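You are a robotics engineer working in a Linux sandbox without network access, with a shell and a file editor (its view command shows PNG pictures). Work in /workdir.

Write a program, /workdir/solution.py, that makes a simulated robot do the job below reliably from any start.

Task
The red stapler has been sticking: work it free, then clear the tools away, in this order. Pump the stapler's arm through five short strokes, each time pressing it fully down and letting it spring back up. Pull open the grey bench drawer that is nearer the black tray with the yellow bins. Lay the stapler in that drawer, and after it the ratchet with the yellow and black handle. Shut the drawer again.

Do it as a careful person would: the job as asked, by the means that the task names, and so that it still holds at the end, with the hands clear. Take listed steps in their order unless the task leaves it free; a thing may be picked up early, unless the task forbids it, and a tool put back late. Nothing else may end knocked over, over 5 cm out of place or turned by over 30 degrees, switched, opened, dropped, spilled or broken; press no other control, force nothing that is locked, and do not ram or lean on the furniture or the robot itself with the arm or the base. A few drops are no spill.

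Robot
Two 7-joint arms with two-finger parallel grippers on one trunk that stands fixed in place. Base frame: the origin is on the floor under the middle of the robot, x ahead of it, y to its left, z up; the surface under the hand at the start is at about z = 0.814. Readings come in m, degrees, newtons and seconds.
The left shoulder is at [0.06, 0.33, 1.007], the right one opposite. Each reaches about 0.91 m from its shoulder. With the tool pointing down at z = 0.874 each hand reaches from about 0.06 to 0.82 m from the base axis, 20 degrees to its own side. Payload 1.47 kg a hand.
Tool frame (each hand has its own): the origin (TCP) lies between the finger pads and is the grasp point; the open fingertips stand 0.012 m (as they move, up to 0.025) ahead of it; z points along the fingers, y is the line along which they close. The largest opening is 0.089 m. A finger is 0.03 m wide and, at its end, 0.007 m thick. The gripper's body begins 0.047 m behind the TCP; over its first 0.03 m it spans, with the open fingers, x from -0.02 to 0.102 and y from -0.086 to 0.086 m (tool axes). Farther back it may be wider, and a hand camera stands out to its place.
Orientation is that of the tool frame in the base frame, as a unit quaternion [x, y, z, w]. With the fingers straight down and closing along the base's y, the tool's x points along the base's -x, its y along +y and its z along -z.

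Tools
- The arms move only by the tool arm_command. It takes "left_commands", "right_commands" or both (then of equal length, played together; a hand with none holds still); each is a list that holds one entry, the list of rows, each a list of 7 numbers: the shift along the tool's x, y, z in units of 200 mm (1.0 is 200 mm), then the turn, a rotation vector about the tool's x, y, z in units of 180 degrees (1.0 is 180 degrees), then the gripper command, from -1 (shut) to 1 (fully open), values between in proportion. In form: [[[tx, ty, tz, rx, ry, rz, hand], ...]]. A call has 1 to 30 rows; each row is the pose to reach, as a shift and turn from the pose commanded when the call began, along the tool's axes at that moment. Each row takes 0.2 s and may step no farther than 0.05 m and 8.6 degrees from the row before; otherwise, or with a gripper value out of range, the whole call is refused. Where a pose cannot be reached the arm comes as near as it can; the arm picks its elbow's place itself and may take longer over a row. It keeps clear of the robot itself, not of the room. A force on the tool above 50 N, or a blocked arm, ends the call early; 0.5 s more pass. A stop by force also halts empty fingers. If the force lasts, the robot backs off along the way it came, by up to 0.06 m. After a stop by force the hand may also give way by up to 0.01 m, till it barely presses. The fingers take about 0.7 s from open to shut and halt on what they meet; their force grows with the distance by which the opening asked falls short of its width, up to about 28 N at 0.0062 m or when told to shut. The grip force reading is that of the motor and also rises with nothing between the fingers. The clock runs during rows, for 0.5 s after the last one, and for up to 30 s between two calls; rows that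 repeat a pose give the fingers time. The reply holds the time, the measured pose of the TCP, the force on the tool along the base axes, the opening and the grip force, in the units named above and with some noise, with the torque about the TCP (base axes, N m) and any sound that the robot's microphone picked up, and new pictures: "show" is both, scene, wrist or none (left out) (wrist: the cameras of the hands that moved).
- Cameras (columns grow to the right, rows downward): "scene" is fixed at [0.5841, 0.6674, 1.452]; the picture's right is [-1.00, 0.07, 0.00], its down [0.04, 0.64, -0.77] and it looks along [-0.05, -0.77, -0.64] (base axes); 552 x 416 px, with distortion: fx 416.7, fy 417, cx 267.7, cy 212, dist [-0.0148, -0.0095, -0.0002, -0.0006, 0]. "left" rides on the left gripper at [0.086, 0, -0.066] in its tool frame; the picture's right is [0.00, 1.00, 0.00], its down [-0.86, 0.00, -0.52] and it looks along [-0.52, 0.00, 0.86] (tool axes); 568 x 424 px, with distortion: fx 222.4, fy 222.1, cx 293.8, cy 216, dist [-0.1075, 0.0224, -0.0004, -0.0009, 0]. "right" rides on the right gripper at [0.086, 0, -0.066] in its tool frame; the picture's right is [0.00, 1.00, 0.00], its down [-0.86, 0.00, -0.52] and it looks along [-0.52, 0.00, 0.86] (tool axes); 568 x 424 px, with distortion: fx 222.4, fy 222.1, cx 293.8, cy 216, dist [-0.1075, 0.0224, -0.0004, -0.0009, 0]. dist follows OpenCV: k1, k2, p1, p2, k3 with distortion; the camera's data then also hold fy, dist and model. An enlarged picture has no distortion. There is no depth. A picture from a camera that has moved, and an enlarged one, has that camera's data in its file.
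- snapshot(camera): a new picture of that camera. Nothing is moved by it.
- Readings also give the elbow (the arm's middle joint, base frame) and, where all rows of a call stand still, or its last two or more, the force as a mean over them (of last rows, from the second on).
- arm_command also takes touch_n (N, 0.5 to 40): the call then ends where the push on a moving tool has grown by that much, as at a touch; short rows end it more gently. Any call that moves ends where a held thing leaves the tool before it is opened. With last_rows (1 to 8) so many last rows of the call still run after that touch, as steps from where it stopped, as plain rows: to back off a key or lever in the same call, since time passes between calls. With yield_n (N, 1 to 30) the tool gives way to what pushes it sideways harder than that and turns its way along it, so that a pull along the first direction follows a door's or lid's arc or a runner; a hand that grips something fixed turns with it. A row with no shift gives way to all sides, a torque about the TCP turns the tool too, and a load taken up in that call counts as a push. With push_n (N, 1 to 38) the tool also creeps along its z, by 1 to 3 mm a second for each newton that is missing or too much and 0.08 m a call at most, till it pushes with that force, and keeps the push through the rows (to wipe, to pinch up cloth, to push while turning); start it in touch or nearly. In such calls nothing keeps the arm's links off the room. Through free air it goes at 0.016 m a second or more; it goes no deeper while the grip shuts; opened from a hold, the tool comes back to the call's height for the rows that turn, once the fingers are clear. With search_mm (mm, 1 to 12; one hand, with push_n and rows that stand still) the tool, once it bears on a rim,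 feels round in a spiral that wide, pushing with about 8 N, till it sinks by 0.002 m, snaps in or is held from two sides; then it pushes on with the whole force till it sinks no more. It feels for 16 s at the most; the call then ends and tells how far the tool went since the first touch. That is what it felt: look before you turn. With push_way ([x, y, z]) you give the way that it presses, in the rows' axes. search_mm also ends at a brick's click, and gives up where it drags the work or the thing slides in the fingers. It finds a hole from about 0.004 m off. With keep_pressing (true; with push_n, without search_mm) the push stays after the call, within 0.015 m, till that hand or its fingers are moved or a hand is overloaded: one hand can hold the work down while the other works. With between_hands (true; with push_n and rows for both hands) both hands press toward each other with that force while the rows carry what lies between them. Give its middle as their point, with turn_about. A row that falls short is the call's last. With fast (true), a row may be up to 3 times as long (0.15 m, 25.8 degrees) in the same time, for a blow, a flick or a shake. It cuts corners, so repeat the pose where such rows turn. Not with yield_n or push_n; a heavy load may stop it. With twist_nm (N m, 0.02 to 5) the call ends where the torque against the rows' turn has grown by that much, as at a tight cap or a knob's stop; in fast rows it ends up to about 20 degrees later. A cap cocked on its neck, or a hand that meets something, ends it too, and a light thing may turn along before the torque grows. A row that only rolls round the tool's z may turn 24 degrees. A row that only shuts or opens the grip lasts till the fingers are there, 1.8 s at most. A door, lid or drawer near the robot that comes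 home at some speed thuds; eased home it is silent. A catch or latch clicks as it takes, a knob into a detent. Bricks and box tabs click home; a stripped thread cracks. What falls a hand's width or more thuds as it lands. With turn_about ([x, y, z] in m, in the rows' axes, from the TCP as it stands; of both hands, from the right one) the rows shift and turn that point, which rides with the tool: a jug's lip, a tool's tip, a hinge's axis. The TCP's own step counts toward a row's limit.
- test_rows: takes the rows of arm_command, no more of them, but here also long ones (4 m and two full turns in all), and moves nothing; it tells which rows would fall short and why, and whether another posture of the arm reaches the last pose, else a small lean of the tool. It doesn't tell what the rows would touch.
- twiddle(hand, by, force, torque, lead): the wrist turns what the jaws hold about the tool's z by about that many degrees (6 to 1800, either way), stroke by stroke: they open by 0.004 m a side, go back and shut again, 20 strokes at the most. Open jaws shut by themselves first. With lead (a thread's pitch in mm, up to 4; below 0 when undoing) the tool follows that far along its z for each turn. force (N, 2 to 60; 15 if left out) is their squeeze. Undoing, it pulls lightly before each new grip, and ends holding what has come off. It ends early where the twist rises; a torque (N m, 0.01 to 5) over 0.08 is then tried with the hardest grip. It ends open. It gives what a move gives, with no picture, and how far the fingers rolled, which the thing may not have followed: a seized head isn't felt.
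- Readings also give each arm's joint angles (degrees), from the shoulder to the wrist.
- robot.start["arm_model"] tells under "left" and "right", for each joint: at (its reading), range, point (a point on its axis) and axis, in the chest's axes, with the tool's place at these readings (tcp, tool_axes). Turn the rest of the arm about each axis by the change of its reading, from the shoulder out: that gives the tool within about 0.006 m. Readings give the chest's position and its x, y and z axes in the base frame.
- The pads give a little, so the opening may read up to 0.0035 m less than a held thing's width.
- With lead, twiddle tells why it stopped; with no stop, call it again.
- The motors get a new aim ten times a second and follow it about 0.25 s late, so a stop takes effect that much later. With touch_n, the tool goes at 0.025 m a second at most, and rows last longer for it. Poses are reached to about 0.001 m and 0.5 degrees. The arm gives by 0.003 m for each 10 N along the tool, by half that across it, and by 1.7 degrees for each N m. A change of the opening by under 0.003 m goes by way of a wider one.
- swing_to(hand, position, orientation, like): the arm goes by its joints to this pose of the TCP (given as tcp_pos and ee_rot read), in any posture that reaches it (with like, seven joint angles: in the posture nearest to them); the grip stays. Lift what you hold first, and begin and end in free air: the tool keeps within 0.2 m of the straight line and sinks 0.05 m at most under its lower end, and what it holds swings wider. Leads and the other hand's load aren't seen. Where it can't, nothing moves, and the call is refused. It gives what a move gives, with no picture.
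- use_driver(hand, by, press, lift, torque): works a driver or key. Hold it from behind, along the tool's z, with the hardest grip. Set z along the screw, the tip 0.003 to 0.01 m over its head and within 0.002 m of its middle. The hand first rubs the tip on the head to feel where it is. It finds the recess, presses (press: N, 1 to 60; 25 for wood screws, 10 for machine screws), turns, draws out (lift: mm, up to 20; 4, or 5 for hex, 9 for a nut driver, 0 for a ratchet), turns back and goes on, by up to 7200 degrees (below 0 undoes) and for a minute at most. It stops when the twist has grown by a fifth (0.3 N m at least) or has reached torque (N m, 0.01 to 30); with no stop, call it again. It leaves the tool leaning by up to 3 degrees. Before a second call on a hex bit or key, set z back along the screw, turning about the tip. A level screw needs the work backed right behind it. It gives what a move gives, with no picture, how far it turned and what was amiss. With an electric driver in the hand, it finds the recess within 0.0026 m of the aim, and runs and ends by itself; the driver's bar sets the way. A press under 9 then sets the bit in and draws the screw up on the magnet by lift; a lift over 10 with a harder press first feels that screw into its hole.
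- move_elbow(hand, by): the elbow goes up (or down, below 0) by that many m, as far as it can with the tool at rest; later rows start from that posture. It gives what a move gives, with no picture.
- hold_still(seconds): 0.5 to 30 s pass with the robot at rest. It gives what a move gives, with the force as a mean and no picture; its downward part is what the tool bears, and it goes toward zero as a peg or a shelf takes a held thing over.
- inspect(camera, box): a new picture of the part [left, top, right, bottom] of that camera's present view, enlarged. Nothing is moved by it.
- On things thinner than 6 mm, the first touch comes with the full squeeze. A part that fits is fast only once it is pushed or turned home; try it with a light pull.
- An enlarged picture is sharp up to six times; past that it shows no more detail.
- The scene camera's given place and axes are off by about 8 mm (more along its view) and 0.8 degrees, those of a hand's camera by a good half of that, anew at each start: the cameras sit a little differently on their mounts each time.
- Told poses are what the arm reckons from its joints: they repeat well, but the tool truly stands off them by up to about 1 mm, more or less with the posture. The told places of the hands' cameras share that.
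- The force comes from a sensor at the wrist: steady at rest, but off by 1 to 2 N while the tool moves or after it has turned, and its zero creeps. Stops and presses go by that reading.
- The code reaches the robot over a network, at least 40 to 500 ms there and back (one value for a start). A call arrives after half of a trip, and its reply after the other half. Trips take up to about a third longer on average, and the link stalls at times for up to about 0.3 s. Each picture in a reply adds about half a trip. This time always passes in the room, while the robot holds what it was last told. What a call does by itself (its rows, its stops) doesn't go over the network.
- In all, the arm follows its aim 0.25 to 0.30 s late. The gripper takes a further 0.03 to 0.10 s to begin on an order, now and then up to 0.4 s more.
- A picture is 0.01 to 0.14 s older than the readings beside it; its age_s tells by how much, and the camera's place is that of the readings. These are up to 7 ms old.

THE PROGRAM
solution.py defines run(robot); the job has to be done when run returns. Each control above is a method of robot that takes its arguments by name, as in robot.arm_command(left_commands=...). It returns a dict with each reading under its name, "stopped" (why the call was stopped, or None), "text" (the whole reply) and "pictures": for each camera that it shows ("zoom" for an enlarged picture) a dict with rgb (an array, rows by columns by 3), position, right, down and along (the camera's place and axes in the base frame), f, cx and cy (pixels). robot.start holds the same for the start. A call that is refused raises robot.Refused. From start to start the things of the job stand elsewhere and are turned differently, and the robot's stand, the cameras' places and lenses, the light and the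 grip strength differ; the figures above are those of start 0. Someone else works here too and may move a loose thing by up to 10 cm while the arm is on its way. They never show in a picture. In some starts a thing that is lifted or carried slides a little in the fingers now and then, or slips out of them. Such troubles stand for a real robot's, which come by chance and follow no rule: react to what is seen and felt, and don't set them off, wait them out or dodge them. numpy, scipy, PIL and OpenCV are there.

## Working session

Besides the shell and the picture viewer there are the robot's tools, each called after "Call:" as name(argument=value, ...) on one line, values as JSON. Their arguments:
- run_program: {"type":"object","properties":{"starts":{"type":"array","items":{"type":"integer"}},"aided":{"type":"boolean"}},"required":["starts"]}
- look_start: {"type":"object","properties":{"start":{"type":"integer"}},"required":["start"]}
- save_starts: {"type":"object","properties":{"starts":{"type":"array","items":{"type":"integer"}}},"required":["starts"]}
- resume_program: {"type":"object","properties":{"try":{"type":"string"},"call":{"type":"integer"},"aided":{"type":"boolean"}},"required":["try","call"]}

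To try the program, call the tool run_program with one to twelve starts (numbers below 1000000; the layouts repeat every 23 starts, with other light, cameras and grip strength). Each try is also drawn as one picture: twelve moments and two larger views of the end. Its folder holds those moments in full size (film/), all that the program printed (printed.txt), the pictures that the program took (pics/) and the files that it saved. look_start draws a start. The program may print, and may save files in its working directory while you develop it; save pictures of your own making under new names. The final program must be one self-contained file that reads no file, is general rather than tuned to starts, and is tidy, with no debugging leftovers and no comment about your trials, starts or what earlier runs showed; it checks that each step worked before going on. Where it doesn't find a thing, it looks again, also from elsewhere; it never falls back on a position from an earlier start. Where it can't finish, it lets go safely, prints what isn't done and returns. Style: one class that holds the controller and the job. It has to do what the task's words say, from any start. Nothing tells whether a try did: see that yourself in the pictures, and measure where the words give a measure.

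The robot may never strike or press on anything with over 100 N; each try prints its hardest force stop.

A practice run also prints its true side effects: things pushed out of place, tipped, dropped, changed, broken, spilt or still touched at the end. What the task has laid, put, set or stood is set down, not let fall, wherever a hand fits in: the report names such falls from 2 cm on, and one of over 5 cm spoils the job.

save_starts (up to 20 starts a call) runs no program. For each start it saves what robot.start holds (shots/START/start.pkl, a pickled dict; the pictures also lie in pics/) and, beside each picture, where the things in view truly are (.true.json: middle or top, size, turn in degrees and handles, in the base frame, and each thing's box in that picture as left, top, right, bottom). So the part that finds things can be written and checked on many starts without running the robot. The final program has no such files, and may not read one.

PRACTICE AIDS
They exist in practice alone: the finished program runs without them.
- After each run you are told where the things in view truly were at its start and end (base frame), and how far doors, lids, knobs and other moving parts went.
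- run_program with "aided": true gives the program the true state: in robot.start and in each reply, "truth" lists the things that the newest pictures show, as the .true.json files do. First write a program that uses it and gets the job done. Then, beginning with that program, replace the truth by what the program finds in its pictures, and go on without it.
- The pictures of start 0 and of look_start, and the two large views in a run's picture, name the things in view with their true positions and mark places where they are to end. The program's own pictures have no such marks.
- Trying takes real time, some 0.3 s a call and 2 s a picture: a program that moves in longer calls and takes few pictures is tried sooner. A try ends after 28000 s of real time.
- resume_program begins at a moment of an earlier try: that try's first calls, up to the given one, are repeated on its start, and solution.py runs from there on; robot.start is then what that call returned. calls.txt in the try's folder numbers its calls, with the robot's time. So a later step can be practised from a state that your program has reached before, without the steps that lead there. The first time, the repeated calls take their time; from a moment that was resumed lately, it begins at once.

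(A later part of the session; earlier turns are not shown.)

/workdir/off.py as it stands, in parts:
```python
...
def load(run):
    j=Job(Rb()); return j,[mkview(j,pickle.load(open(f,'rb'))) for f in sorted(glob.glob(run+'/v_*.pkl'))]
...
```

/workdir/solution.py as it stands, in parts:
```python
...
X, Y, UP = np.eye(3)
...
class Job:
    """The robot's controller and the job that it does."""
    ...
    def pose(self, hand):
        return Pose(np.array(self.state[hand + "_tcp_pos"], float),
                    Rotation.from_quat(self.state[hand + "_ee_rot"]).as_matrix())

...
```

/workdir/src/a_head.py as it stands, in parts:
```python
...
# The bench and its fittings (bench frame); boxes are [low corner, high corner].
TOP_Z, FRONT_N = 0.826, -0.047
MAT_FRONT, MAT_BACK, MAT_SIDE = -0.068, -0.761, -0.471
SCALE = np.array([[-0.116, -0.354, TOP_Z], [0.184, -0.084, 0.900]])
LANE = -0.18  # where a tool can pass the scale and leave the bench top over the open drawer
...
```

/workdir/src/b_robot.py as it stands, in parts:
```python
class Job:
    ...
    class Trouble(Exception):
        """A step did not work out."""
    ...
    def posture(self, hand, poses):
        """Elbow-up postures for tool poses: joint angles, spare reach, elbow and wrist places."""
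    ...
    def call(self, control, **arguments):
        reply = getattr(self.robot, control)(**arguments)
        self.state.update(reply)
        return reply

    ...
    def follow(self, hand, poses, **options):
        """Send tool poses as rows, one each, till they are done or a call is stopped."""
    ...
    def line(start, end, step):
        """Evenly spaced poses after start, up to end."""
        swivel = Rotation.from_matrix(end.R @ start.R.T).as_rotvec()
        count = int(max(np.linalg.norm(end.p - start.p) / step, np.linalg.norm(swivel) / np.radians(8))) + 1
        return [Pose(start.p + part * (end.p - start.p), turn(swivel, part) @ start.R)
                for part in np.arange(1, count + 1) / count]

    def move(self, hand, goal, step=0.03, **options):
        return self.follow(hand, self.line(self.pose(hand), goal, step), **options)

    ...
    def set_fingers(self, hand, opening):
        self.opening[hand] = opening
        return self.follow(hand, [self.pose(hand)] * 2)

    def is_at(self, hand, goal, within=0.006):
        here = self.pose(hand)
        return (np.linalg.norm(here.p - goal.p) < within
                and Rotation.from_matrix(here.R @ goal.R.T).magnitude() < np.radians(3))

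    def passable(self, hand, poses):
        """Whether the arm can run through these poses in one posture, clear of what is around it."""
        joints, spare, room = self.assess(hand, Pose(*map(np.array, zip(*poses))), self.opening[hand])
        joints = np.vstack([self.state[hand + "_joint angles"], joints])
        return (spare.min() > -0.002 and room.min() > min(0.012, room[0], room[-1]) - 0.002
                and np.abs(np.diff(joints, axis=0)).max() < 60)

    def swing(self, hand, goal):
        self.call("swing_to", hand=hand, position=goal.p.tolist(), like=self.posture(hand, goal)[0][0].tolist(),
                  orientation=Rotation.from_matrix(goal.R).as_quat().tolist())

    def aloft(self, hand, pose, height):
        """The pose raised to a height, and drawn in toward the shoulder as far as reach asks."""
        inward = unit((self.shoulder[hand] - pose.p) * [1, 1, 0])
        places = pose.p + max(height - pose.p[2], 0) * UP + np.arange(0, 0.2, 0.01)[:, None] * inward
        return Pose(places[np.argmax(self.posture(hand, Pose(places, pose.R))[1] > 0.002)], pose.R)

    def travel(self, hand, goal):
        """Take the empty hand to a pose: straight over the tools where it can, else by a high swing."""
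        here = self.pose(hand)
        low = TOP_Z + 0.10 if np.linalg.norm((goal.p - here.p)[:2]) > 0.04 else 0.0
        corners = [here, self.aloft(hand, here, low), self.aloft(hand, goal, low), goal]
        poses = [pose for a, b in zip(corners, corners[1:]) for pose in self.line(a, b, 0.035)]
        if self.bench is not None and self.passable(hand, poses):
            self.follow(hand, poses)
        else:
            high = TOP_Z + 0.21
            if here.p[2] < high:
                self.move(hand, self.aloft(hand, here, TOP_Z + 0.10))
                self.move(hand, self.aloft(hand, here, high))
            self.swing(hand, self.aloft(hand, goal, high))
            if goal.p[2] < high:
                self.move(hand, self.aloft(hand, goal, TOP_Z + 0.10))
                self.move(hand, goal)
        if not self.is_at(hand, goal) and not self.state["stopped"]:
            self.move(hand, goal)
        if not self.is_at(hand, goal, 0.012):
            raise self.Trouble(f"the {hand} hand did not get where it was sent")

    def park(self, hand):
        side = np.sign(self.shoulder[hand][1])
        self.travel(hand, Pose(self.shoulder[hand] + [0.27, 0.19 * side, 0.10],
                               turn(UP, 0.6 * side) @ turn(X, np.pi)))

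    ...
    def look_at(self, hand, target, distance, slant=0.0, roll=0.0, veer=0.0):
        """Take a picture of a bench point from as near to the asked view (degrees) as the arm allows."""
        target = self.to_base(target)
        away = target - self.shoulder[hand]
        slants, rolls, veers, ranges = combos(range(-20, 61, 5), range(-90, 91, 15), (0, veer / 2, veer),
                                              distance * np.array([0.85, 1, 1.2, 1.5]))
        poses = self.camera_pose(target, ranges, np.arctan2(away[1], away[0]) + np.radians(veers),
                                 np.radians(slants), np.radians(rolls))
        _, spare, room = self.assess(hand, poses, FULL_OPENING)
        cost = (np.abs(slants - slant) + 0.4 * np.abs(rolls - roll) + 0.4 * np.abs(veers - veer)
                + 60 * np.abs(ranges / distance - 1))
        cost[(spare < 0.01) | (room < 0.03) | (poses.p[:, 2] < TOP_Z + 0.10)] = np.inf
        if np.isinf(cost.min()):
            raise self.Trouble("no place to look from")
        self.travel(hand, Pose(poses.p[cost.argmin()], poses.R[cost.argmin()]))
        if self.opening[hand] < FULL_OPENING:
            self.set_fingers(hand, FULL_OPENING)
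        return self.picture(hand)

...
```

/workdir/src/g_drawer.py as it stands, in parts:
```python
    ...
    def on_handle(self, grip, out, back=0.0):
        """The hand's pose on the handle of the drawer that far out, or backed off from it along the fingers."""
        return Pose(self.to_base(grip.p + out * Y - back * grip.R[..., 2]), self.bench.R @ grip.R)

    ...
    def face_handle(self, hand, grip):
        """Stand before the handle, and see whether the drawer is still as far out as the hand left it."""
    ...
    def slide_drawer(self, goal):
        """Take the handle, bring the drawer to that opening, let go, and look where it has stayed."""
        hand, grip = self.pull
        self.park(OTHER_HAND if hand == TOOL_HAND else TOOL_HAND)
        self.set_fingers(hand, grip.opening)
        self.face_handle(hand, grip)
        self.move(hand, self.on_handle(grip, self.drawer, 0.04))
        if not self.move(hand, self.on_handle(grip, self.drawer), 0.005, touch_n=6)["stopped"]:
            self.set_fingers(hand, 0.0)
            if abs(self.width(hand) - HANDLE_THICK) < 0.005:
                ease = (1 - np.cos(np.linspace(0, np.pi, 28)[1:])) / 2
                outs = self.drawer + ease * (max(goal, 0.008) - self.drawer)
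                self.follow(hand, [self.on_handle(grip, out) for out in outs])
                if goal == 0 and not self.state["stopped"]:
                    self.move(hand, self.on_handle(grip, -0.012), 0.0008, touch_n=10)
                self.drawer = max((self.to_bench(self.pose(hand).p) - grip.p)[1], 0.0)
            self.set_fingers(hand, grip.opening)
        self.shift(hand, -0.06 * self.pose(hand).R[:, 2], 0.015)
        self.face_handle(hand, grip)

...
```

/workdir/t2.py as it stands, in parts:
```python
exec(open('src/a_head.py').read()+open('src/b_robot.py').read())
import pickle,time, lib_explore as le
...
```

```bash
cd /workdir && python3 - <<'P'
import pickle
s=pickle.load(open('shots/0/start.pkl','rb'))
for h in s['arm_model']: print(h,s['arm_model'][h]['range'])
P
grep -n "slide_drawer\|face_handle" runs/013_start56/log.txt | head -14 | cut -c1-220; sed -n '/^5[3-9] /,/^64 /p' runs/013_start0/log.txt | cut -c1-330 | head -40; cat vw.py; python3 vw.py 3 1 013_start0:21,22,23,24,34,55
```

```text
left [[-175.0, 175.0], [-116.0, 118.0], [-175.0, 175.0], [-3.0, 181.0], [-175.0, 175.0], [-95.0, 178.0], [-175.0, 175.0]]
right [[-175.0, 175.0], [-116.0, 118.0], [-175.0, 175.0], [-3.0, 181.0], [-175.0, 175.0], [-95.0, 178.0], [-175.0, 175.0]]
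43:31 t60.6 r slide_drawer/set_fingers n2 [-0.3218 -0.2965  0.9192] F[0.2, 0.1, -0.4] M[0.0, 0.02, 0.01] w0.032 q[5, 55, 15, 50, -5, 58, 58] 
44:32 t61.5 r face_handle/travel n1 [-0.3217 -0.2964  0.9263] F[0.1, 0.0, 0.0] M[0.0, 0.02, 0.01] w0.032 q[6, 55, 15, 49, -5, 59, 58] 
45:33 t63.1 r face_handle/travel n4 [-0.3261 -0.2776  1.0361] F[0.0, -0.1, 0.5] M[0.01, 0.02, 0.0] w0.032 q[7, 52, 14, 35, -4, 75, 58] 
47:35 t67.2 r face_handle/travel n4 [0.0001 0.033  0.9258] F[-0.2, 0.7, 0.1] M[-0.07, -0.03, -0.05] w0.032 q[57, 28, 0, 92, -35, 48, -11] 
48:36 t69.2 r face_handle/travel n6 [-0.      0.0337  0.757 ] F[-0.6, 0.4, 0.1] M[-0.04, -0.06, -0.02] w0.032 q[60, 44, -6, 95, -43, 31, 2] 
50:38 t70.6 r open_drawer/slide_drawer n1 [-0.0001  0.0222  0.7401] F[-0.4, 0.2, -0.5] M[-0.02, -0.08, -0.02] w0.032 q[60, 48, -6, 92, -43, 30, 2] 
51:39 t72.9 r open_drawer/slide_drawer n8 [0.0003 0.0029 0.705 ] F[0.0, 0.0, 0.1] M[0.0, 0.0, 0.0] w0.032 q[58, 54, -7, 87, -43, 28, 2] 
52:40 t74.4 r slide_drawer/set_fingers n2 [0.001  0.0037 0.7052] F[-1.1, 1.4, 0.2] M[-0.03, -0.02, 0.03] w0.0117 q[58, 54, -7, 87, -43, 28, 2] 
53:41 t80.5 r open_drawer/slide_drawer n27 [0.0012 0.2214 0.7052] F[3.7, 7.5, 0.3] M[-0.25, -0.03, 0.14] w0.0117 q[81, 40, -9, 110, -51, 30, 29] 
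54:42 t82.2 r slide_drawer/set_fingers n2 [0.0012 0.2215 0.7052] F[-0.1, 0.1, 0.0] M[-0.02, -0.01, -0.01] w0.0325 q[81, 40, -9, 110, -51, 30, 29] 
55:43 t83.7 r slide_drawer/shift n4 [-0.0008  0.2505  0.7495] F[0.2, 0.2, 0.4] M[-0.01, 0.05, -0.01] w0.0325 q[82, 33, -6, 114, -48, 36, 28] 
56:44 t84.8 r face_handle/travel n3 [-0.0007  0.2502  0.7493] F[0.0, 0.3, 0.1] M[-0.03, 0.0, -0.02] w0.0325 q[82, 33, -6, 114, -48, 36, 28] 
57:45 t85.7 r face_handle/travel n1 [-0.0007  0.2502  0.7494] F[-0.1, 0.3, 0.2] M[-0.04, 0.0, -0.02] w0.0325 q[82, 33, -6, 114, -48, 36, 28] 
136:103 t211.3 r slide_drawer/set_fingers n2 [0.0273 0.1112 0.967 ] F[0.1, -0.3, 0.0] M[0.03, 0.02, 0.01] w0.0325 q[31, 23, 32, 96, -16, 48, 10] 
53 t111.7 r line_up/travel n17 [-0.2235 -0.0899  0.9212] F[0.2, -0.1, 0.2] M[0.0, 0.0, 0.03] w0.0659 q[0, 32, 24, 84, -13, 67, 132] 
   see 16 line_up stapler [-0.2301 -0.0908  0.826 ] -150 roll 0.0 dip 0.00 trust 0.60 err [ 0.   0.6 -0. ] 0.4
55 t115.4 r take_hold/take_hold n14 [-0.2251 -0.0875  0.852 ] F[-0.1, -0.2, 0.3] M[0.04, 0.0, 0.0] w0.0659 q[2, 36, 22, 89, -15, 58, 132] 
      in hand [ 6. -1. 10.] tilt 0 z [0.826, 0.858] arm -0.0 gf 0.0
56 t116.8 r take_hold/set_fingers n2 [-0.2253 -0.088   0.8521] F[0.0, -0.4, 0.2] M[0.03, 0.01, 0.0] w0.0381 q[2, 36, 22, 89, -15, 58, 132] 
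      in hand [ 6.  0. 10.] tilt 0 z [0.826, 0.858] arm -0.0 gf 27.9
   see 17 holds_well stapler [-0.2313 -0.09    0.826 ] -149 roll 0.0 dip 0.00 trust 0.60 err [-0.5  0.7 -0. ] 0.1
58 t120.4 r lay_in/carry n16 [-0.1631  0.0273  0.8968] F[-0.4, -0.1, -1.1] M[0.04, -0.01, -0.02] w0.0 q[13, 37, 24, 80, -15, 66, 144] heard: thud STOP stopped in row 14 (right hand): the held thing left the tool; the commanded pose is now the measured one
      in hand [ 36.  -6. 178.] tilt 102 z [0.643, 0.795] arm -0.0 gf 23.1
!! TROUBLE the stapler did not get to the drawer
59 t124.3 r look_at/travel n16 [-0.4053 -0.1299  1.0838] F[0.1, 0.5, 0.2] M[-0.06, 0.0, -0.04] w0.0 q[-5, -20, 9, 128, 5, 45, -4] 
60 t125.9 r look_at/set_fingers n2 [-0.4051 -0.1298  1.0837] F[0.1, 0.6, 0.3] M[-0.09, 0.02, -0.04] w0.0888 q[-5, -20, 9, 128, 5, 45, -4] 
   see 18 look_at stapler None true (array([-0.1905,  0.0047,  0.643 ]), np.float64(2.7400676902595893), 102)
62 t129.7 r look_at/travel n13 [-0.18    0.1244  0.9774] F[0.1, -0.1, 0.2] M[0.0, 0.0, 0.0] w0.0888 q[12, 8, 28, 117, -7, 29, 5] 
   see 19 look_at stapler None true (array([-0.1905,  0.0047,  0.643 ]), np.float64(2.7400676902595893), 102)
64 t134.9 r look_at/travel n20 [-0.3803 -0.4282  1.0822] F[-0.3, 0.4, 0.3] M[-0.04, -0.03, -0.02] w0.0888 q[-13, 31, 2, 66, -1, 56, 0] 
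import sys,pickle,numpy as np,cv2
# vw.py cols scale run:no,no ...
ims=[]
for a in sys.argv[3:]:
    r,ns=a.split(':')
    for n in ns.split(','):
        im=pickle.load(open(f'/workdir/runs/{r}/v_{int(n):02d}.pkl','rb'))['pic']['rgb'].copy(); cv2.putText(im,f'{r} {n}',(5,18),0,0.6,(0,255,0),2); ims.append(cv2.resize(im,None,fx=float(sys.argv[2]),fy=float(sys.argv[2]),interpolation=cv2.INTER_AREA))
c=int(sys.argv[1]); ims+=[ims[0]*0]*(-len(ims)%c)
cv2.imwrite('/workdir/pics/a.png',np.vstack([np.hstack(ims[i:i+c]) for i in range(0,len(ims),c)])[...,::-1])
```

View /workdir/pics/a.png

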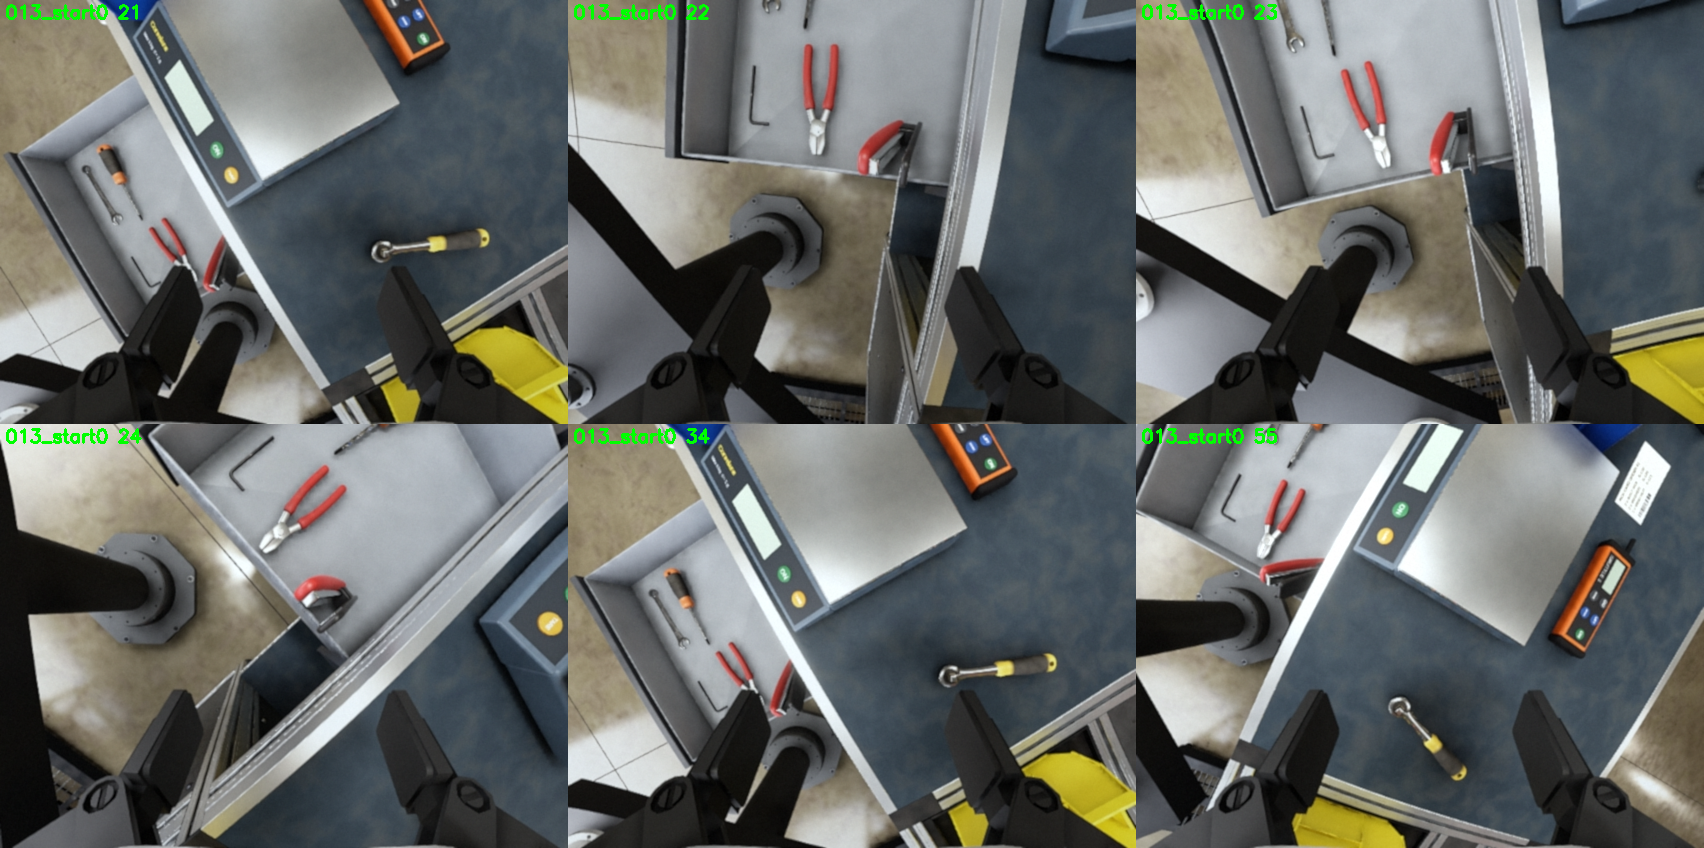

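```bash
cd /workdir && sed -n '100,108p' runs/013_start36/calls.txt | cut -c1-400; grep -l "left the tool" runs/0*/log.txt | wc -l; ls -d runs/0*/log.txt | wc -l; grep "left the tool" runs/0*/log.txt | sed 's/F\[.*STOP//' | cut -c1-150
cat src/[a-y]_*.py > solution.py; cat >> solution.py <<'P'
def run(robot):
    j=Job.__new__(Job); j.robot=robot; j.state=dict(robot.start); j.opening={'right':0.032}
    print(robot.start['text'])
    h=j.pose('right')
    rows=[[*((-0.02*k*UP)@h.R/0.2).tolist(),0,0,0,-0.28] for k in range(1,7)]
    print(robot.test_rows(right_commands=[rows])['text'])
    r=robot.arm_command(right_commands=[rows],show='both'); print(r['text'])
P
```

```text
100 221.0 s arm_command
101 222.5 s arm_command
102 225.7 s arm_command
103 226.6 s arm_command
104 227.9 s arm_command
105 229.1 s arm_command
106 230.2 s arm_command
107 231.2 s arm_command
108 232.5 s arm_command
3
30
runs/010_start35/log.txt:79 t172.8 r lay_in/carry n30 [-0.2898 -0.1149  0.9009]  stopped in row 8 (right hand): the held thing left the tool; the comm
runs/013_start0/log.txt:58 t120.4 r lay_in/carry n16 [-0.1631  0.0273  0.8968]  stopped in row 14 (right hand): the held thing left the tool; the comm
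runs/013_start45/log.txt:96 t203.7 r lay_in/carry n30 [-0.2867 -0.4399  0.901 ]  stopped in row 11 (right hand): the held thing left the tool; the com
```

Call:
resume_program(try="013_start36", call=102)

```text
start 36: the program ran to its end; ended at 227 s after 2 calls; force stops 0; side effects: none; picture: runs/014_start36/film.png
truly, at the start (base frame, m): stapler arm middle [0.735, -0.428, 0.867], turned to -0.0 degrees (shut 0.0, open 9.0); right bench drawer middle [0.627, -0.23, 0.679], slid to 0.0 (shut 0.0, open 0.36); stapler middle [0.736, -0.428, 0.842], turned -158.0 degrees; ratchet middle [0.721, -0.71, 0.842], turned 86.0 degrees; scale power key middle [0.539, -0.2, 0.869], slid to -0.0 (shut 0.0, open 0.002); tare key middle [0.511, -0.228, 0.869], slid to -0.0 (shut 0.0, open 0.002); parts scale middle [0.665, -0.219, 0.863], turned -135.0 degrees; bolt middle [0.788, 0.0, 0.839], turned 21.0 degrees; bolt middle [0.806, -0.032, 0.839], turned -134.0 degrees; bolt stock bin middle [0.835, -0.036, 0.889], turned 45.0 degrees; parts bin middle [0.25, -0.698, 0.877], turned -135.0 degrees
truly, at the end (base frame, m): stapler arm middle [0.376, -0.067, 0.69], turned to -0.0 degrees (shut 0.0, open 9.0); right bench drawer middle [0.469, -0.072, 0.679], slid to 0.2237 (shut 0.0, open 0.36); stapler middle [0.377, -0.066, 0.665], turned -120.0 degrees; bench drawer2 top [0.534, -0.136, 0.649], turned -135.0 degrees; ratchet middle [0.482, -0.112, 0.665], turned 74.0 degrees; spanner middle [0.475, 0.064, 0.653], turned -132.0 degrees; hex key middle [0.32, -0.092, 0.651], turned -135.0 degrees; cross screwdriver middle [0.517, 0.007, 0.664], turned -138.0 degrees; pliers middle [0.384, -0.158, 0.657], turned -131.0 degrees;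 scale power key middle [0.539, -0.2, 0.869], slid to -0.0 (shut 0.0, open 0.002); tare key middle [0.511, -0.228, 0.869], slid to -0.0 (shut 0.0, open 0.002)
truly, parts that move: stapler arm turns from 0 (shut) to 9 (open) degrees: -0 at the start, -0 to 0.8 on the way, -0 at the end; right bench drawer slides from 0 (shut) to 360 (open) mm: 0 at the start, 0 to 223.8 on the way, 223.7 at the end; scale power key slides from 0 (shut) to 2 (open) mm: -0 at the start, -0 to -0 on the way, -0 at the end; tare key slides from 0 (shut) to 2 (open) mm: -0 at the start, -0 to -0 on the way, -0 at the end; down key slides from 0 (shut) to 2 (open) mm: -0 at the start, -0 to -0 on the way, -0 at the end; come key slides from 0 (shut) to 2 (open) mm: -0 at the start, -0 to -0 on the way, -0 at the end; remote power key slides from 0 (shut) to 2 (open) mm: -0 at the start, -0 to -0 on the way, -0 at the end; lift key slides from 0 (shut) to 2 (open) mm: -0 at the start, -0 to -0 on the way, -0 at the end
t: 225.7
left_tcp_pos: [0.3301, 0.5197, 1.1069]
left_ee_rot: [0.956, 0.295, 0.002, 0.0]
left_force: [1.0, -3.5, -0.1]
left_wrist_torque: [0.53, 0.17, 0.01]
left_grip_width: 0.0888
left_gripper_force: 0.1
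left_joint angles: [-35.3, -28.2, 0.1, 120.5, 0.1, 87.5, -0.9]
left_elbow: [-0.0149, 0.2769, 1.29]
right_tcp_pos: [0.2991, 0.1007, 0.853]
right_ee_rot: [0.868, 0.359, 0.133, 0.317]
right_force: [0.1, 0.0, -0.4]
right_wrist_torque: [-0.02, -0.02, 0.0]
right_grip_width: 0.0319
right_gripper_force: 0.1
right_joint angles: [49.4, 31.5, 31.8, 101.9, -47.7, 83.9, 55.9]
right_elbow: [0.1629, -0.1669, 1.2339]
right hand out of reach, approached as far as the arm can: row 12 (row 12: the arm would meet the other arm; short by 0.016 m and 0.0 degrees)
right joints allow a turn about the tool's z of: [120.0, -240.0]
chest position: [0.0001, -0.0001, 1.007]
chest axes: [[1.0, 0.0, 0.0], [0.0, 1.0, 0.0], [0.0, 0.0, 1.0]]
right hand would fall short: row 1, 2, 3, 4, 5, 6 (row 1: the arm would meet the other arm; short by 0.02 m and 0.0 degrees; another posture of the arm reaches the last pose)
t: 226.8
left_tcp_pos: [0.3301, 0.5197, 1.1069]
left_ee_rot: [0.956, 0.295, 0.002, 0.0]
left_force: [0.8, -3.5, -0.2]
left_wrist_torque: [0.54, 0.15, 0.0]
left_grip_width: 0.0888
left_gripper_force: 0.0
left_joint angles: [-35.3, -28.2, 0.1, 120.5, 0.1, 87.5, -0.9]
left_elbow: [-0.0149, 0.2769, 1.29]
right_tcp_pos: [0.2994, 0.1005, 0.8534]
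right_ee_rot: [0.868, 0.359, 0.134, 0.316]
right_force: [0.1, 0.2, -0.1]
right_wrist_torque: [-0.03, -0.01, -0.02]
right_grip_width: 0.0319
right_gripper_force: 0.0
right_joint angles: [49.4, 31.3, 31.8, 102.0, -47.7, 83.8, 55.9]
right_elbow: [0.1629, -0.1669, 1.2339]
right hand out of reach, approached as far as the arm can: row 1 (row 1: the arm would meet the other arm; short by 0.02 m and 0.0 degrees)
right joints allow a turn about the tool's z of: [120.0, -240.0]
chest position: [0.0001, -0.0001, 1.007]
chest axes: [[1.0, 0.0, 0.0], [0.0, 1.0, 0.0], [0.0, 0.0, 1.0]]
```

View /workdir/runs/014_start36/film.png

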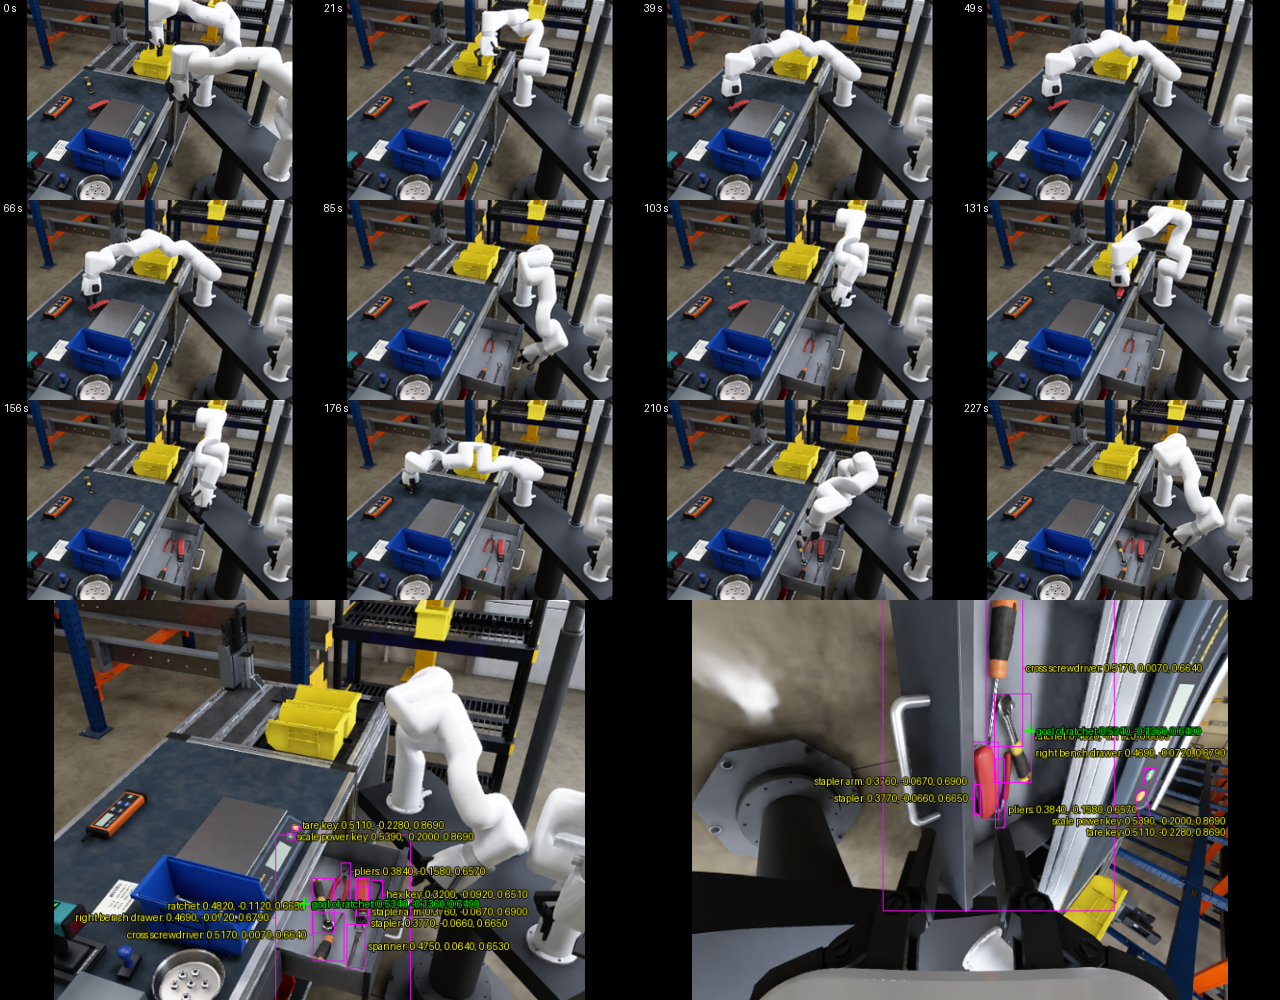

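```bash
cd /workdir && python3 - <<'P'
import pickle,numpy as np
for i in range(23):
    s=pickle.load(open(f'shots/{i}/start.pkl','rb'))
    print(i,np.round(s['pictures']['scene']['position'],2),np.round(s['left_tcp_pos'],2),np.round(s['right_tcp_pos'],2))
P
grep -h " l park" runs/01[23]*/log.txt | awk '{print $(NF-13),$(NF-12),$(NF-11)}' | sort | uniq -c | sort -k2 | awk '{printf "%s ", $0} END {print ""}' | cut -c1-1500; head -5 runs/013_start36/log.txt | cut -c1-200
```

```text
0 [0.58 0.67 1.45] [0.38 0.1  1.13] [ 0.34 -0.62  1.08]
1 [0.65 0.6  1.57] [0.38 0.1  1.12] [ 0.33 -0.63  1.06]
2 [0.72 0.84 1.88] [0.36 0.15 1.14] [ 0.36 -0.14  1.09]
3 [1.47 0.55 1.69] [0.38 0.09 1.07] [ 0.31 -0.64  1.13]
4 [1.17 0.48 1.71] [0.37 0.12 1.07] [ 0.41 -0.22  1.07]
5 [1.12 0.43 2.02] [0.38 0.09 1.13] [ 0.29 -0.66  1.15]
6 [0.74 0.9  1.75] [0.37 0.11 1.07] [ 0.34 -0.61  1.07]
7 [0.22 0.78 1.75] [0.32 0.04 1.17] [ 0.3  -0.65  1.12]
8 [0.28 0.65 1.54] [0.35 0.17 1.17] [ 0.46 -0.66  1.08]
9 [0.88 0.54 1.71] [0.35 0.18 1.12] [ 0.35 -0.61  1.09]
10 [-0.19  1.15  1.95] [0.37 0.13 1.14] [ 0.35 -0.6   1.16]
11 [0.51 0.52 1.7 ] [0.37 0.13 1.14] [ 0.36 -0.6   1.16]
12 [0.61 0.67 1.57] [0.41 0.22 1.08] [ 0.45 -0.67  1.04]
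13 [1.09 0.42 1.66] [ 0.39 -0.    1.15] [ 0.39 -0.47  1.17]
14 [0.57 1.   1.66] [0.36 0.15 1.14] [ 0.34 -0.19  1.16]
15 [0.81 0.69 1.39] [0.38 0.07 1.09] [ 0.39 -0.25  1.09]
16 [0.69 0.63 1.57] [0.41 0.21 1.09] [ 0.34 -0.61  1.08]
17 [0.64 0.64 1.56] [0.35 0.18 1.12] [ 0.36 -0.14  1.17]
18 [0.37 0.59 1.53] [0.4  0.23 1.08] [ 0.36 -0.15  1.1 ]
19 [0.6  0.89 1.79] [0.35 0.17 1.09] [ 0.35 -0.17  1.1 ]
20 [-0.1  -1.43  1.31] [0.38 0.1  1.12] [ 0.36 -0.16  1.11]
21 [0.34 1.01 1.63] [0.37 0.12 1.12] [ 0.35 -0.6   1.17]
22 [0.88 0.71 1.49] [ 0.32 -0.03  1.17] [ 0.36 -0.4   1.1 ]
      1 F[-0.2, -0.1, 0.2]       1 F[-0.2, -0.5, 0.8]       1 F[-0.3, -0.1, 0.2]       1 F[-0.3, -0.3, 0.2]       1 F[-0.3, -0.3, 0.3]       1 F[-0.3, -0.4, 0.3]       1 F[-0.3, -0.5, 0.0]       1 F[-0.4, -0.1, 0.6]       1 F[-0.4, -0.2, 0.6]       1 F[-0.4, -0.4, 0.6]       1 F[-0.4, -0.7, 0.7]       1 F[-0.4, 0.4, -0.1]       1 F[-0.4, 0.6, 0.6]       1 F[-0.5, -0.4, 0.7]       1 F[-0.7, -0.4, 0.1]       1 F[-0.9, -0.4, 0.2]       1 F[-1.1, -1.0, 0.3]       1 F[-2.7, 4.7, -1.2]       1 F[-2.9, 4.3, -0.6]       1 F[-3.2, 4.7, -1.3]       1 F[-3.5, 4.9, -1.0]       1 F[-3.6, 5.1, -0.8]       1 F[-3.7, 4.7, -1.4]       1 F[0.0, -0.2, -0.1]       1 F[0.0, -0.3, 0.2]       1 F[0.1, 0.0, 0.1]       1 F[0.1, 0.0, 0.2]       1 F[0.2, -0.2, -0.5]       1 F[0.2, 0.2, -0.2]       1 F[0.2, 0.4, -1.0]       1 F[0.3, -0.3, -0.6]       1 F[0.3, -0.7, -0.3]       1 F[0.8, -3.3, -0.3]       1 F[0.8, -3.5, -0.2]       1 F[0.9, -3.4, -0.2]       1 F[0.9, -3.6, -0.3]       1 F[1.0, -3.4, -0.3]       1 F[1.0, -3.4, 0.0]       1 F[1.1, -3.3, -0.3]       1 F[1.1, -3.5, -0.1]       1 F[1.1, -3.5, 0.0]       1 F[1.2, -3.4, -0.1]       1 F[3.9, 1.4, 1.7]       1 F[4.0, 1.2, 1.8]       1 F[4.0, 1.3, 1.5]       2 F[4.1, 1.3, 1.6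]       1 F[4.5, 1.4, 1.7]       1 F[4.5, 1.6, 1.6] 
1 t3.6 l travel/swing n0 [0.3298 0.5203 1.1068] F[1.1, -3.3, -0.4] M[0.51, 0.2, 0.0] w0.0888 q[-36, -28, 0, 120, 0, 87, -1] 
2 t7.3 r travel/swing n0 [ 0.5703 -0.2892  1.2006] F[0.0, -0.1, 0.1] M[0.05, 0.01, 0.02] w0.0888 q[3, -12, 2, 101, 0, 64, 0] 
   spot_bench 1.49
   fit_bench 146 [ 0.4876 -0.0854  0.    ] 135.39 [ 0.     -0.      0.0004 -0.0054  0.      0.    ]
4 t13.4 r look_at/travel n16 [-0.277  -0.2967  1.1586] F[0.3, 0.2, 0.1] M[0.0, 0.05, 0.01] w0.0888 q[-14, 0, 3, 87, -17, 93, 91] 
```

```bash
cd /workdir && for d in runs/0{09,10,11,12,13}*; do echo -n "${d#runs/} "; head -1 $d/log.txt | cut -d' ' -f6-; done | cut -c1-150; python3 - <<'P'
import pickle,numpy as np
for i in (0,10,13,20,22):
    s=pickle.load(open(f'shots/{i}/start.pkl','rb'))
    print(i,s['left_joint angles'],s['left_ee_rot'],s['left_force'],s['right_joint angles'],s['right_ee_rot'])
P
```

```text
009_start24 [0.3301 0.5199 1.1073] F[0.0, 0.5, -0.8] M[-0.09, -0.02, 0.02] w0.0887 q[-37, -28, 1, 120, 0, 88, -1] 
009_start25 [0.33   0.5207 1.1074] F[-0.1, 0.1, 0.1] M[0.18, 0.21, 0.02] w0.089 q[-36, -28, 1, 120, 0, 88, -1] 
009_start27 [0.3298 0.5202 1.1069] F[-2.1, 5.4, -5.9] M[-0.79, -0.43, -0.1] w0.0887 q[-37, -28, 1, 120, 1, 88, -2] 
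009_start33 [0.3299 0.52   1.1067] F[-1.9, 0.3, 0.7] M[-0.03, -0.3, -0.02] w0.0888 q[-37, -28, 1, 120, 0, 88, -1] 
009_start43 [0.3298 0.5207 1.1068] F[-3.6, 4.8, -0.5] M[-0.69, -0.53, 0.09] w0.0887 q[-37, -28, 1, 120, 1, 88, -2] 
009_start44 [0.3298 0.5199 1.1071] F[0.1, 0.0, 0.3] M[0.01, 0.03, -0.02] w0.0888 q[-37, -28, 1, 120, 1, 88, -1] 
010_start28 [0.3303 0.5205 1.1067] F[0.0, -0.5, -0.1] M[0.05, 0.0, 0.05] w0.089 q[-36, -28, 1, 120, 0, 88, -1] 
010_start29 [0.3304 0.5203 1.107 ] F[0.2, 0.5, 0.6] M[-0.04, 0.0, 0.01] w0.0888 q[-37, -28, 1, 120, 0, 88, -1] 
010_start30 [0.3295 0.5201 1.1065] F[0.5, 0.0, 0.5] M[-0.03, 0.13, 0.11] w0.0887 q[-37, -28, 1, 121, 1, 88, -2] 
010_start31 [0.3294 0.5202 1.107 ] F[0.6, 0.5, -2.2] M[-0.1, 0.09, -0.02] w0.0888 q[-37, -28, 1, 120, 0, 88, -1] 
010_start32 [0.3296 0.5204 1.1068] F[0.0, 0.1, -0.2] M[-0.01, -0.01, -0.02] w0.0888 q[-37, -28, 1, 120, 1, 88, -1] 
010_start34 [0.3296 0.5204 1.1071] F[0.1, -0.5, -0.9] M[0.08, 0.04, 0.01] w0.0887 q[-37, -28, 1, 120, 1, 88, -2] 
010_start35 [0.3298 0.52   1.1064] F[-0.4, -0.3, 1.1] M[0.05, -0.06, 0.01] w0.0887 q[-37, -28, 1, 120, 1, 88, -1] 
010_start43 [0.3294 0.5202 1.107 ] F[-3.6, 4.7, -0.4] M[-0.68, -0.54, 0.08] w0.0887 q[-37, -28, 1, 120, 1, 88, -2] 
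011_start43 012_start36 [0.3299 0.5199 1.1064] F[1.1, -3.3, -0.4] M[0.51, 0.2, 0.0] w0.0888 q[-36, -28, 0, 120, 0, 88, -1] 
012_start37 [0.3296 0.5204 1.1071] F[0.1, 0.0, 0.7] M[0.0, 0.02, 0.0] w0.0887 q[-37, -28, 1, 120, 1, 88, -1] 
012_start38 [0.3294 0.5206 1.107 ] F[-0.8, -0.1, 0.3] M[0.03, -0.13, 0.01] w0.0887 q[-37, -28, 1, 120, 1, 88, -2] 
012_start39 [0.3302 0.5204 1.1072] F[-0.4, 0.8, 0.4] M[-0.11, -0.09, 0.02] w0.0887 q[-37, -28, 1, 120, 1, 88, -2] 
012_start40 [0.3298 0.5198 1.1071] F[-0.3, 0.8, 1.5] M[-0.12, -0.05, -0.01] w0.0887 q[-37, -28, 1, 120, 1, 88, -2] 
012_start41 [0.3299 0.52   1.1069] F[-0.1, -0.4, -0.3] M[0.07, 0.01, 0.01] w0.0888 q[-37, -28, 1, 120, 1, 88, -1] 
012_start42 [0.3303 0.5205 1.1063] F[-2.3, 2.9, 0.0] M[-0.57, -0.32, -0.1] w0.0887 q[-37, -28, 1, 120, 0, 88, -1] 
012_start43 [0.3299 0.5207 1.107 ] F[-3.6, 4.6, -0.5] M[-0.66, -0.53, 0.08] w0.0887 q[-37, -28, 1, 120, 1, 88, -1] 
012_start45 [0.3298 0.5207 1.1069] F[3.9, 1.1, 1.5] M[-0.1, 0.62, 0.0] w0.0888 q[-37, -28, 1, 120, 1, 88, -1] 
012_start56 [0.3297 0.5205 1.1069] F[-0.6, -0.4, 0.4] M[0.01, -0.03, 0.03] w0.0889 q[-37, -28, 1, 120, 1, 88, -2] 
013_start0 [0.3299 0.5197 1.1066] F[0.6, -0.4, 0.3] M[0.06, 0.03, -0.07] w0.0888 q[-37, -28, 1, 120, 0, 88, -1] 
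013_start3 [0.3296 0.5204 1.1069] F[-0.1, 1.8, 2.8] M[-0.31, 0.01, 0.0] w0.0888 q[-37, -28, 1, 120, 0, 88, -1] 
013_start36 [0.3298 0.5203 1.1068] F[1.1, -3.3, -0.4] M[0.51, 0.2, 0.0] w0.0888 q[-36, -28, 0, 120, 0, 87, -1] 
013_start43 [0.3298 0.5207 1.1068] F[-3.6, 4.8, -0.5] M[-0.69, -0.53, 0.09] w0.0887 q[-37, -28, 1, 120, 1, 88, -2] 
013_start45 [0.3297 0.52   1.1069] F[3.9, 1.1, 1.5] M[-0.1, 0.63, 0.0] w0.0888 q[-37, -28, 1, 120, 1, 88, -2] 
013_start56 [0.3297 0.5205 1.1069] F[-0.6, -0.4, 0.4] M[0.01, -0.03, 0.03] w0.0889 q[-37, -28, 1, 120, 1, 88, -2] 
0 [50.3, -15.5, -11.8, 106.0, -3.1, 89.2, -141.1] [0.0, 1.0, 0.0, 0.0] [0.0, 0.0, 0.0] [-33.8, -15.4, -10.4, 113.6, -2.7, 81.5, 136.5] [0.0, 1.0, 0.0, 0.001]
10 [53.5, -20.9, -15.9, 108.0, -5.6, 92.1, -141.7] [0.0, 1.0, 0.0, 0.0] [0.0, 0.0, 0.0] [-41.5, -12.3, -1.5, 97.9, -0.3, 94.3, 137.0] [0.0, 1.0, -0.001, 0.001]
13 [34.6, 0.8, 10.5, 85.4, -0.2, 93.9, -134.9] [0.0, 1.0, 0.0, 0.0] [0.0, 0.0, 0.0] [-59.9, -23.5, 27.2, 103.6, 10.5, 97.5, 146.6] [-0.001, 1.0, 0.0, -0.001]
20 [36.6, -15.3, -0.4, 107.8, -0.1, 87.5, -143.9] [0.0, 1.0, 0.0, 0.0] [0.0, 0.0, 0.0] [56.8, -28.3, -20.0, 118.7, -9.3, 88.2, -140.7] [0.0, 1.0, 0.0, 0.0]
22 [43.9, -2.8, 10.4, 86.9, 0.5, 95.9, -125.7] [0.0, 1.0, 0.0, 0.0] [0.0, 0.0, 0.0] [-51.8, -38.8, 25.7, 125.4, 15.8, 90.4, 148.9] [0.0, 1.0, 0.0, 0.001]head: cannot open 'runs/011_start43/log.txt' for reading: No such file or directory
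```

```bash
cd /workdir && python3 - <<'P'
s=open('src/b_robot.py').read()
a=s.index("    def swing(self, hand, goal):"); b=s.index("    def aloft(")
s=s[:a]+s[b:]
a=s.index("    def travel(self, hand, goal):"); b=s.index("    def park(")
s=s[:a]+'''    def swing_over(self, hand, goal):
        """Take the empty hand to a pose by a high swing, which also sets the elbow upright."""
        here = self.pose(hand)
        if here.p[2] < SWING_Z:
            self.move(hand, self.aloft(hand, here, TRAVEL_Z))
            self.move(hand, self.aloft(hand, here, SWING_Z))
        above = self.aloft(hand, goal, SWING_Z)
        self.call("swing_to", hand=hand, position=above.p.tolist(), like=self.posture(hand, above)[0][0].tolist(),
                  orientation=Rotation.from_matrix(above.R).as_quat().tolist())
        if goal.p[2] < SWING_Z:
            self.move(hand, self.aloft(hand, goal, TRAVEL_Z))
            self.move(hand, goal)

    def travel(self, hand, goal):
        """Take the empty hand to a pose: straight over the tools where it can, else by a high swing."""
        here = self.pose(hand)
        low = TRAVEL_Z if np.linalg.norm((goal.p - here.p)[:2]) > 0.04 else 0.0
        corners = [here, self.aloft(hand, here, low), self.aloft(hand, goal, low), goal]
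        poses = [pose for a, b in zip(corners, corners[1:]) for pose in self.line(a, b, 0.035)]
        if self.bench is not None and self.passable(hand, poses):
            self.follow(hand, poses)
        if not self.is_at(hand, goal, 0.012):
            self.swing_over(hand, goal)
        if not self.is_at(hand, goal) and not self.state["stopped"]:
            self.move(hand, goal)
        if not self.is_at(hand, goal, 0.012):
            raise self.Trouble(f"the {hand} hand did not get where it was sent")

'''+s[b:]
s=s.replace("(poses.p[:, 2] < TOP_Z + 0.10)","(poses.p[:, 2] < TRAVEL_Z)")
open('src/b_robot.py','w').write(s)
s=open('src/a_head.py').read()
s=s.replace("TOP_Z, FRONT_N = 0.826, -0.047\n","TOP_Z, FRONT_N = 0.826, -0.047\nTRAVEL_Z, SWING_Z = TOP_Z + 0.10, TOP_Z + 0.21\n")
open('src/a_head.py','w').write(s)
s=open('src/g_drawer.py').read()
s=s.replace("""        self.set_fingers(hand, grip.opening)
        self.face_handle(hand, grip)
""","""        self.swing_over(hand, self.on_handle(grip, self.drawer, 0.06))
        self.set_fingers(hand, grip.opening)
        self.face_handle(hand, grip)
""").replace("""        self.swing_over(hand, self.on_handle(grip, self.drawer, 0.06))
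        self.set_fingers(hand, grip.opening)
""","""        self.set_fingers(hand, grip.opening)
        self.swing_over(hand, self.on_handle(grip, self.drawer, 0.06))
""")
open('src/g_drawer.py','w').write(s)
P
python3 -c "
import pickle; s=pickle.load(open('/workdir/shots/0/start.pkl','rb')); print(s.keys())"; cat off.py; cat t18.py
```

```text
dict_keys(['stopped', 'text', 't', 'left_tcp_pos', 'left_ee_rot', 'left_force', 'left_wrist_torque', 'left_grip_width', 'left_gripper_force', 'left_joint angles', 'left_elbow', 'right_tcp_pos', 'right_ee_rot', 'right_force', 'right_wrist_torque', 'right_grip_width', 'right_gripper_force', 'right_joint angles', 'right_elbow', 'chest position', 'chest axes', 'pictures', 'arm_model'])
import pickle,glob,time,sys,json
exec(''.join(open(f).read() for f in sorted(glob.glob('/workdir/src/[a-y]_*.py'))))
np.set_printoptions(precision=4,suppress=True,linewidth=200)
class Rb:
    start=pickle.load(open('/workdir/shots/0/start.pkl','rb'))
    class Refused(Exception): pass
    def snapshot(s,camera): return s.rep
def mkview(j,d):
    v=d['pic']; h=v.get('hand','right')
    j.robot.rep={'pictures':{h:v},h+'_tcp_pos':d['pose'][0],h+'_ee_rot':Rotation.from_matrix(d['pose'][1]).as_quat(),h+'_grip_width':d['width']}
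    w=Job.picture(j,h); w['truth']=d.get('truth'); w['tag']=d.get('tag'); return w
def load(run):
    j=Job(Rb()); return j,[mkview(j,pickle.load(open(f,'rb'))) for f in sorted(glob.glob(run+'/v_*.pkl'))]
def truebench(T):
    d=T['right bench drawer']; n=unit(d['axis']); return Pose(np.array(d['handles'][0])*[1,1,0]-n*d['now'],np.column_stack([np.cross(n,UP),n,UP]))
def berr(b,t): return np.r_[1000*((b.p-t.p)@t.R)[:2],np.degrees(Rotation.from_matrix(b.R@t.R.T).as_rotvec()[2])].round(2)
def save(f,im): cv2.imwrite(f,np.ascontiguousarray(im[...,::-1]))
def grid(ims,c):
    ims=list(ims)+[ims[0]*0]*(-len(ims)%c); return np.vstack([np.hstack(ims[i:i+c]) for i in range(0,len(ims),c)])
def trueplace(j,T,kind):
    t=T[kind.name]; c=j.to_bench(np.r_[t['centre'][:2],t['foot_top_z'][0]])
    a=unit(np.cross(T['stapler arm']['axis'],UP)) if kind.name=='stapler' else turn(UP,np.radians(t['yaw']))[:,0]
    a=a@j.bench.R; return Place(c,np.arctan2(a[1],a[0]),0)
def matches(j,v,kind):
    f=j.stapler_matches if kind is STAPLER else j.ratchet_matches
    return sorted([m for h in (TOP_Z,FLOOR_Z,SCALE[1,2]) for m in f(v,h)],key=lambda m:m[0])
def loadv(run,n):
    d=pickle.load(open(f'/workdir/runs/{run}/v_{n:02d}.pkl','rb')); j=Job(Rb())
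    j.bench=d['bench'] and Pose(*d['bench']); j.mount=d['mount']; j.drawer=d['drawer']; return j,mkview(j,d)
def tplace(j,T,kind):
    t=T[kind.name]; c=j.to_bench(np.r_[t['centre'][:2],t['foot_top_z'][0]])
    a=turn(UP,np.radians(t['yaw']+180*(kind is STAPLER)))[:,0]@j.bench.R
    return Place(c,np.arctan2(a[1],a[0]))
# Monte Carlo of the mover: which displaced places defeat the planners
from t11 import *
def cases(layouts,ndir=6):
    for s in layouts:
        j0=setup(s); w=pull(j0)[3]
        for k in (STAPLER,RATCHET):
            for a in np.arange(ndir)*2*np.pi/ndir+s*0.77:
                j=setup(s); p=j.places[k]; p=p._replace(p=np.r_[p.p[:2]+0.095*np.array([np.cos(a),np.sin(a)]),TOP_Z])
                o=RATCHET if k is STAPLER else STAPLER
                pts=placed(box_points(k,0),p)+0.005*UP
                if not j.bears(p.p) or j.clearance(pts,0).min()<0.003 or j.distance_to(o,pts).min()<0.003: continue
                j.places[k]=p; yield s,k,round(np.degrees(a))%360,j,w
if __name__=='__main__':
  n=0
  for s,k,a,j,w in cases(range(int(sys.argv[1]),23,2)):
    out=[]; n+=1; p=j.places[k]; d=np.linalg.norm(j.to_base(p.p)-j.shoulder['right'])
    if k is STAPLER:
        try:
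            g=j.plan_press(65)
            if lean(g)>45: out+=['presslean',lean(g)]
        except Job.Trouble as e: out+=['PRESS']
    else: del j.places[STAPLER]
    j.drawer=w; fmap(j)
    gs=j.grips(k)
    if not gs: out+=['NOGRIP']
    elif gs[0][0]>1.5:
        out+=['price %.1f'%gs[0][0],lean(gs[0][1])]
        try: j.plan_stowing(k,None)
        except Job.Trouble: out+=['NOSTOW']
    if out: print(s,k.name,a,p.p[:2].round(2),round(np.degrees(p.yaw)),'d%.2f'%d,*out,flush=True)
  print(n,'cases')
```

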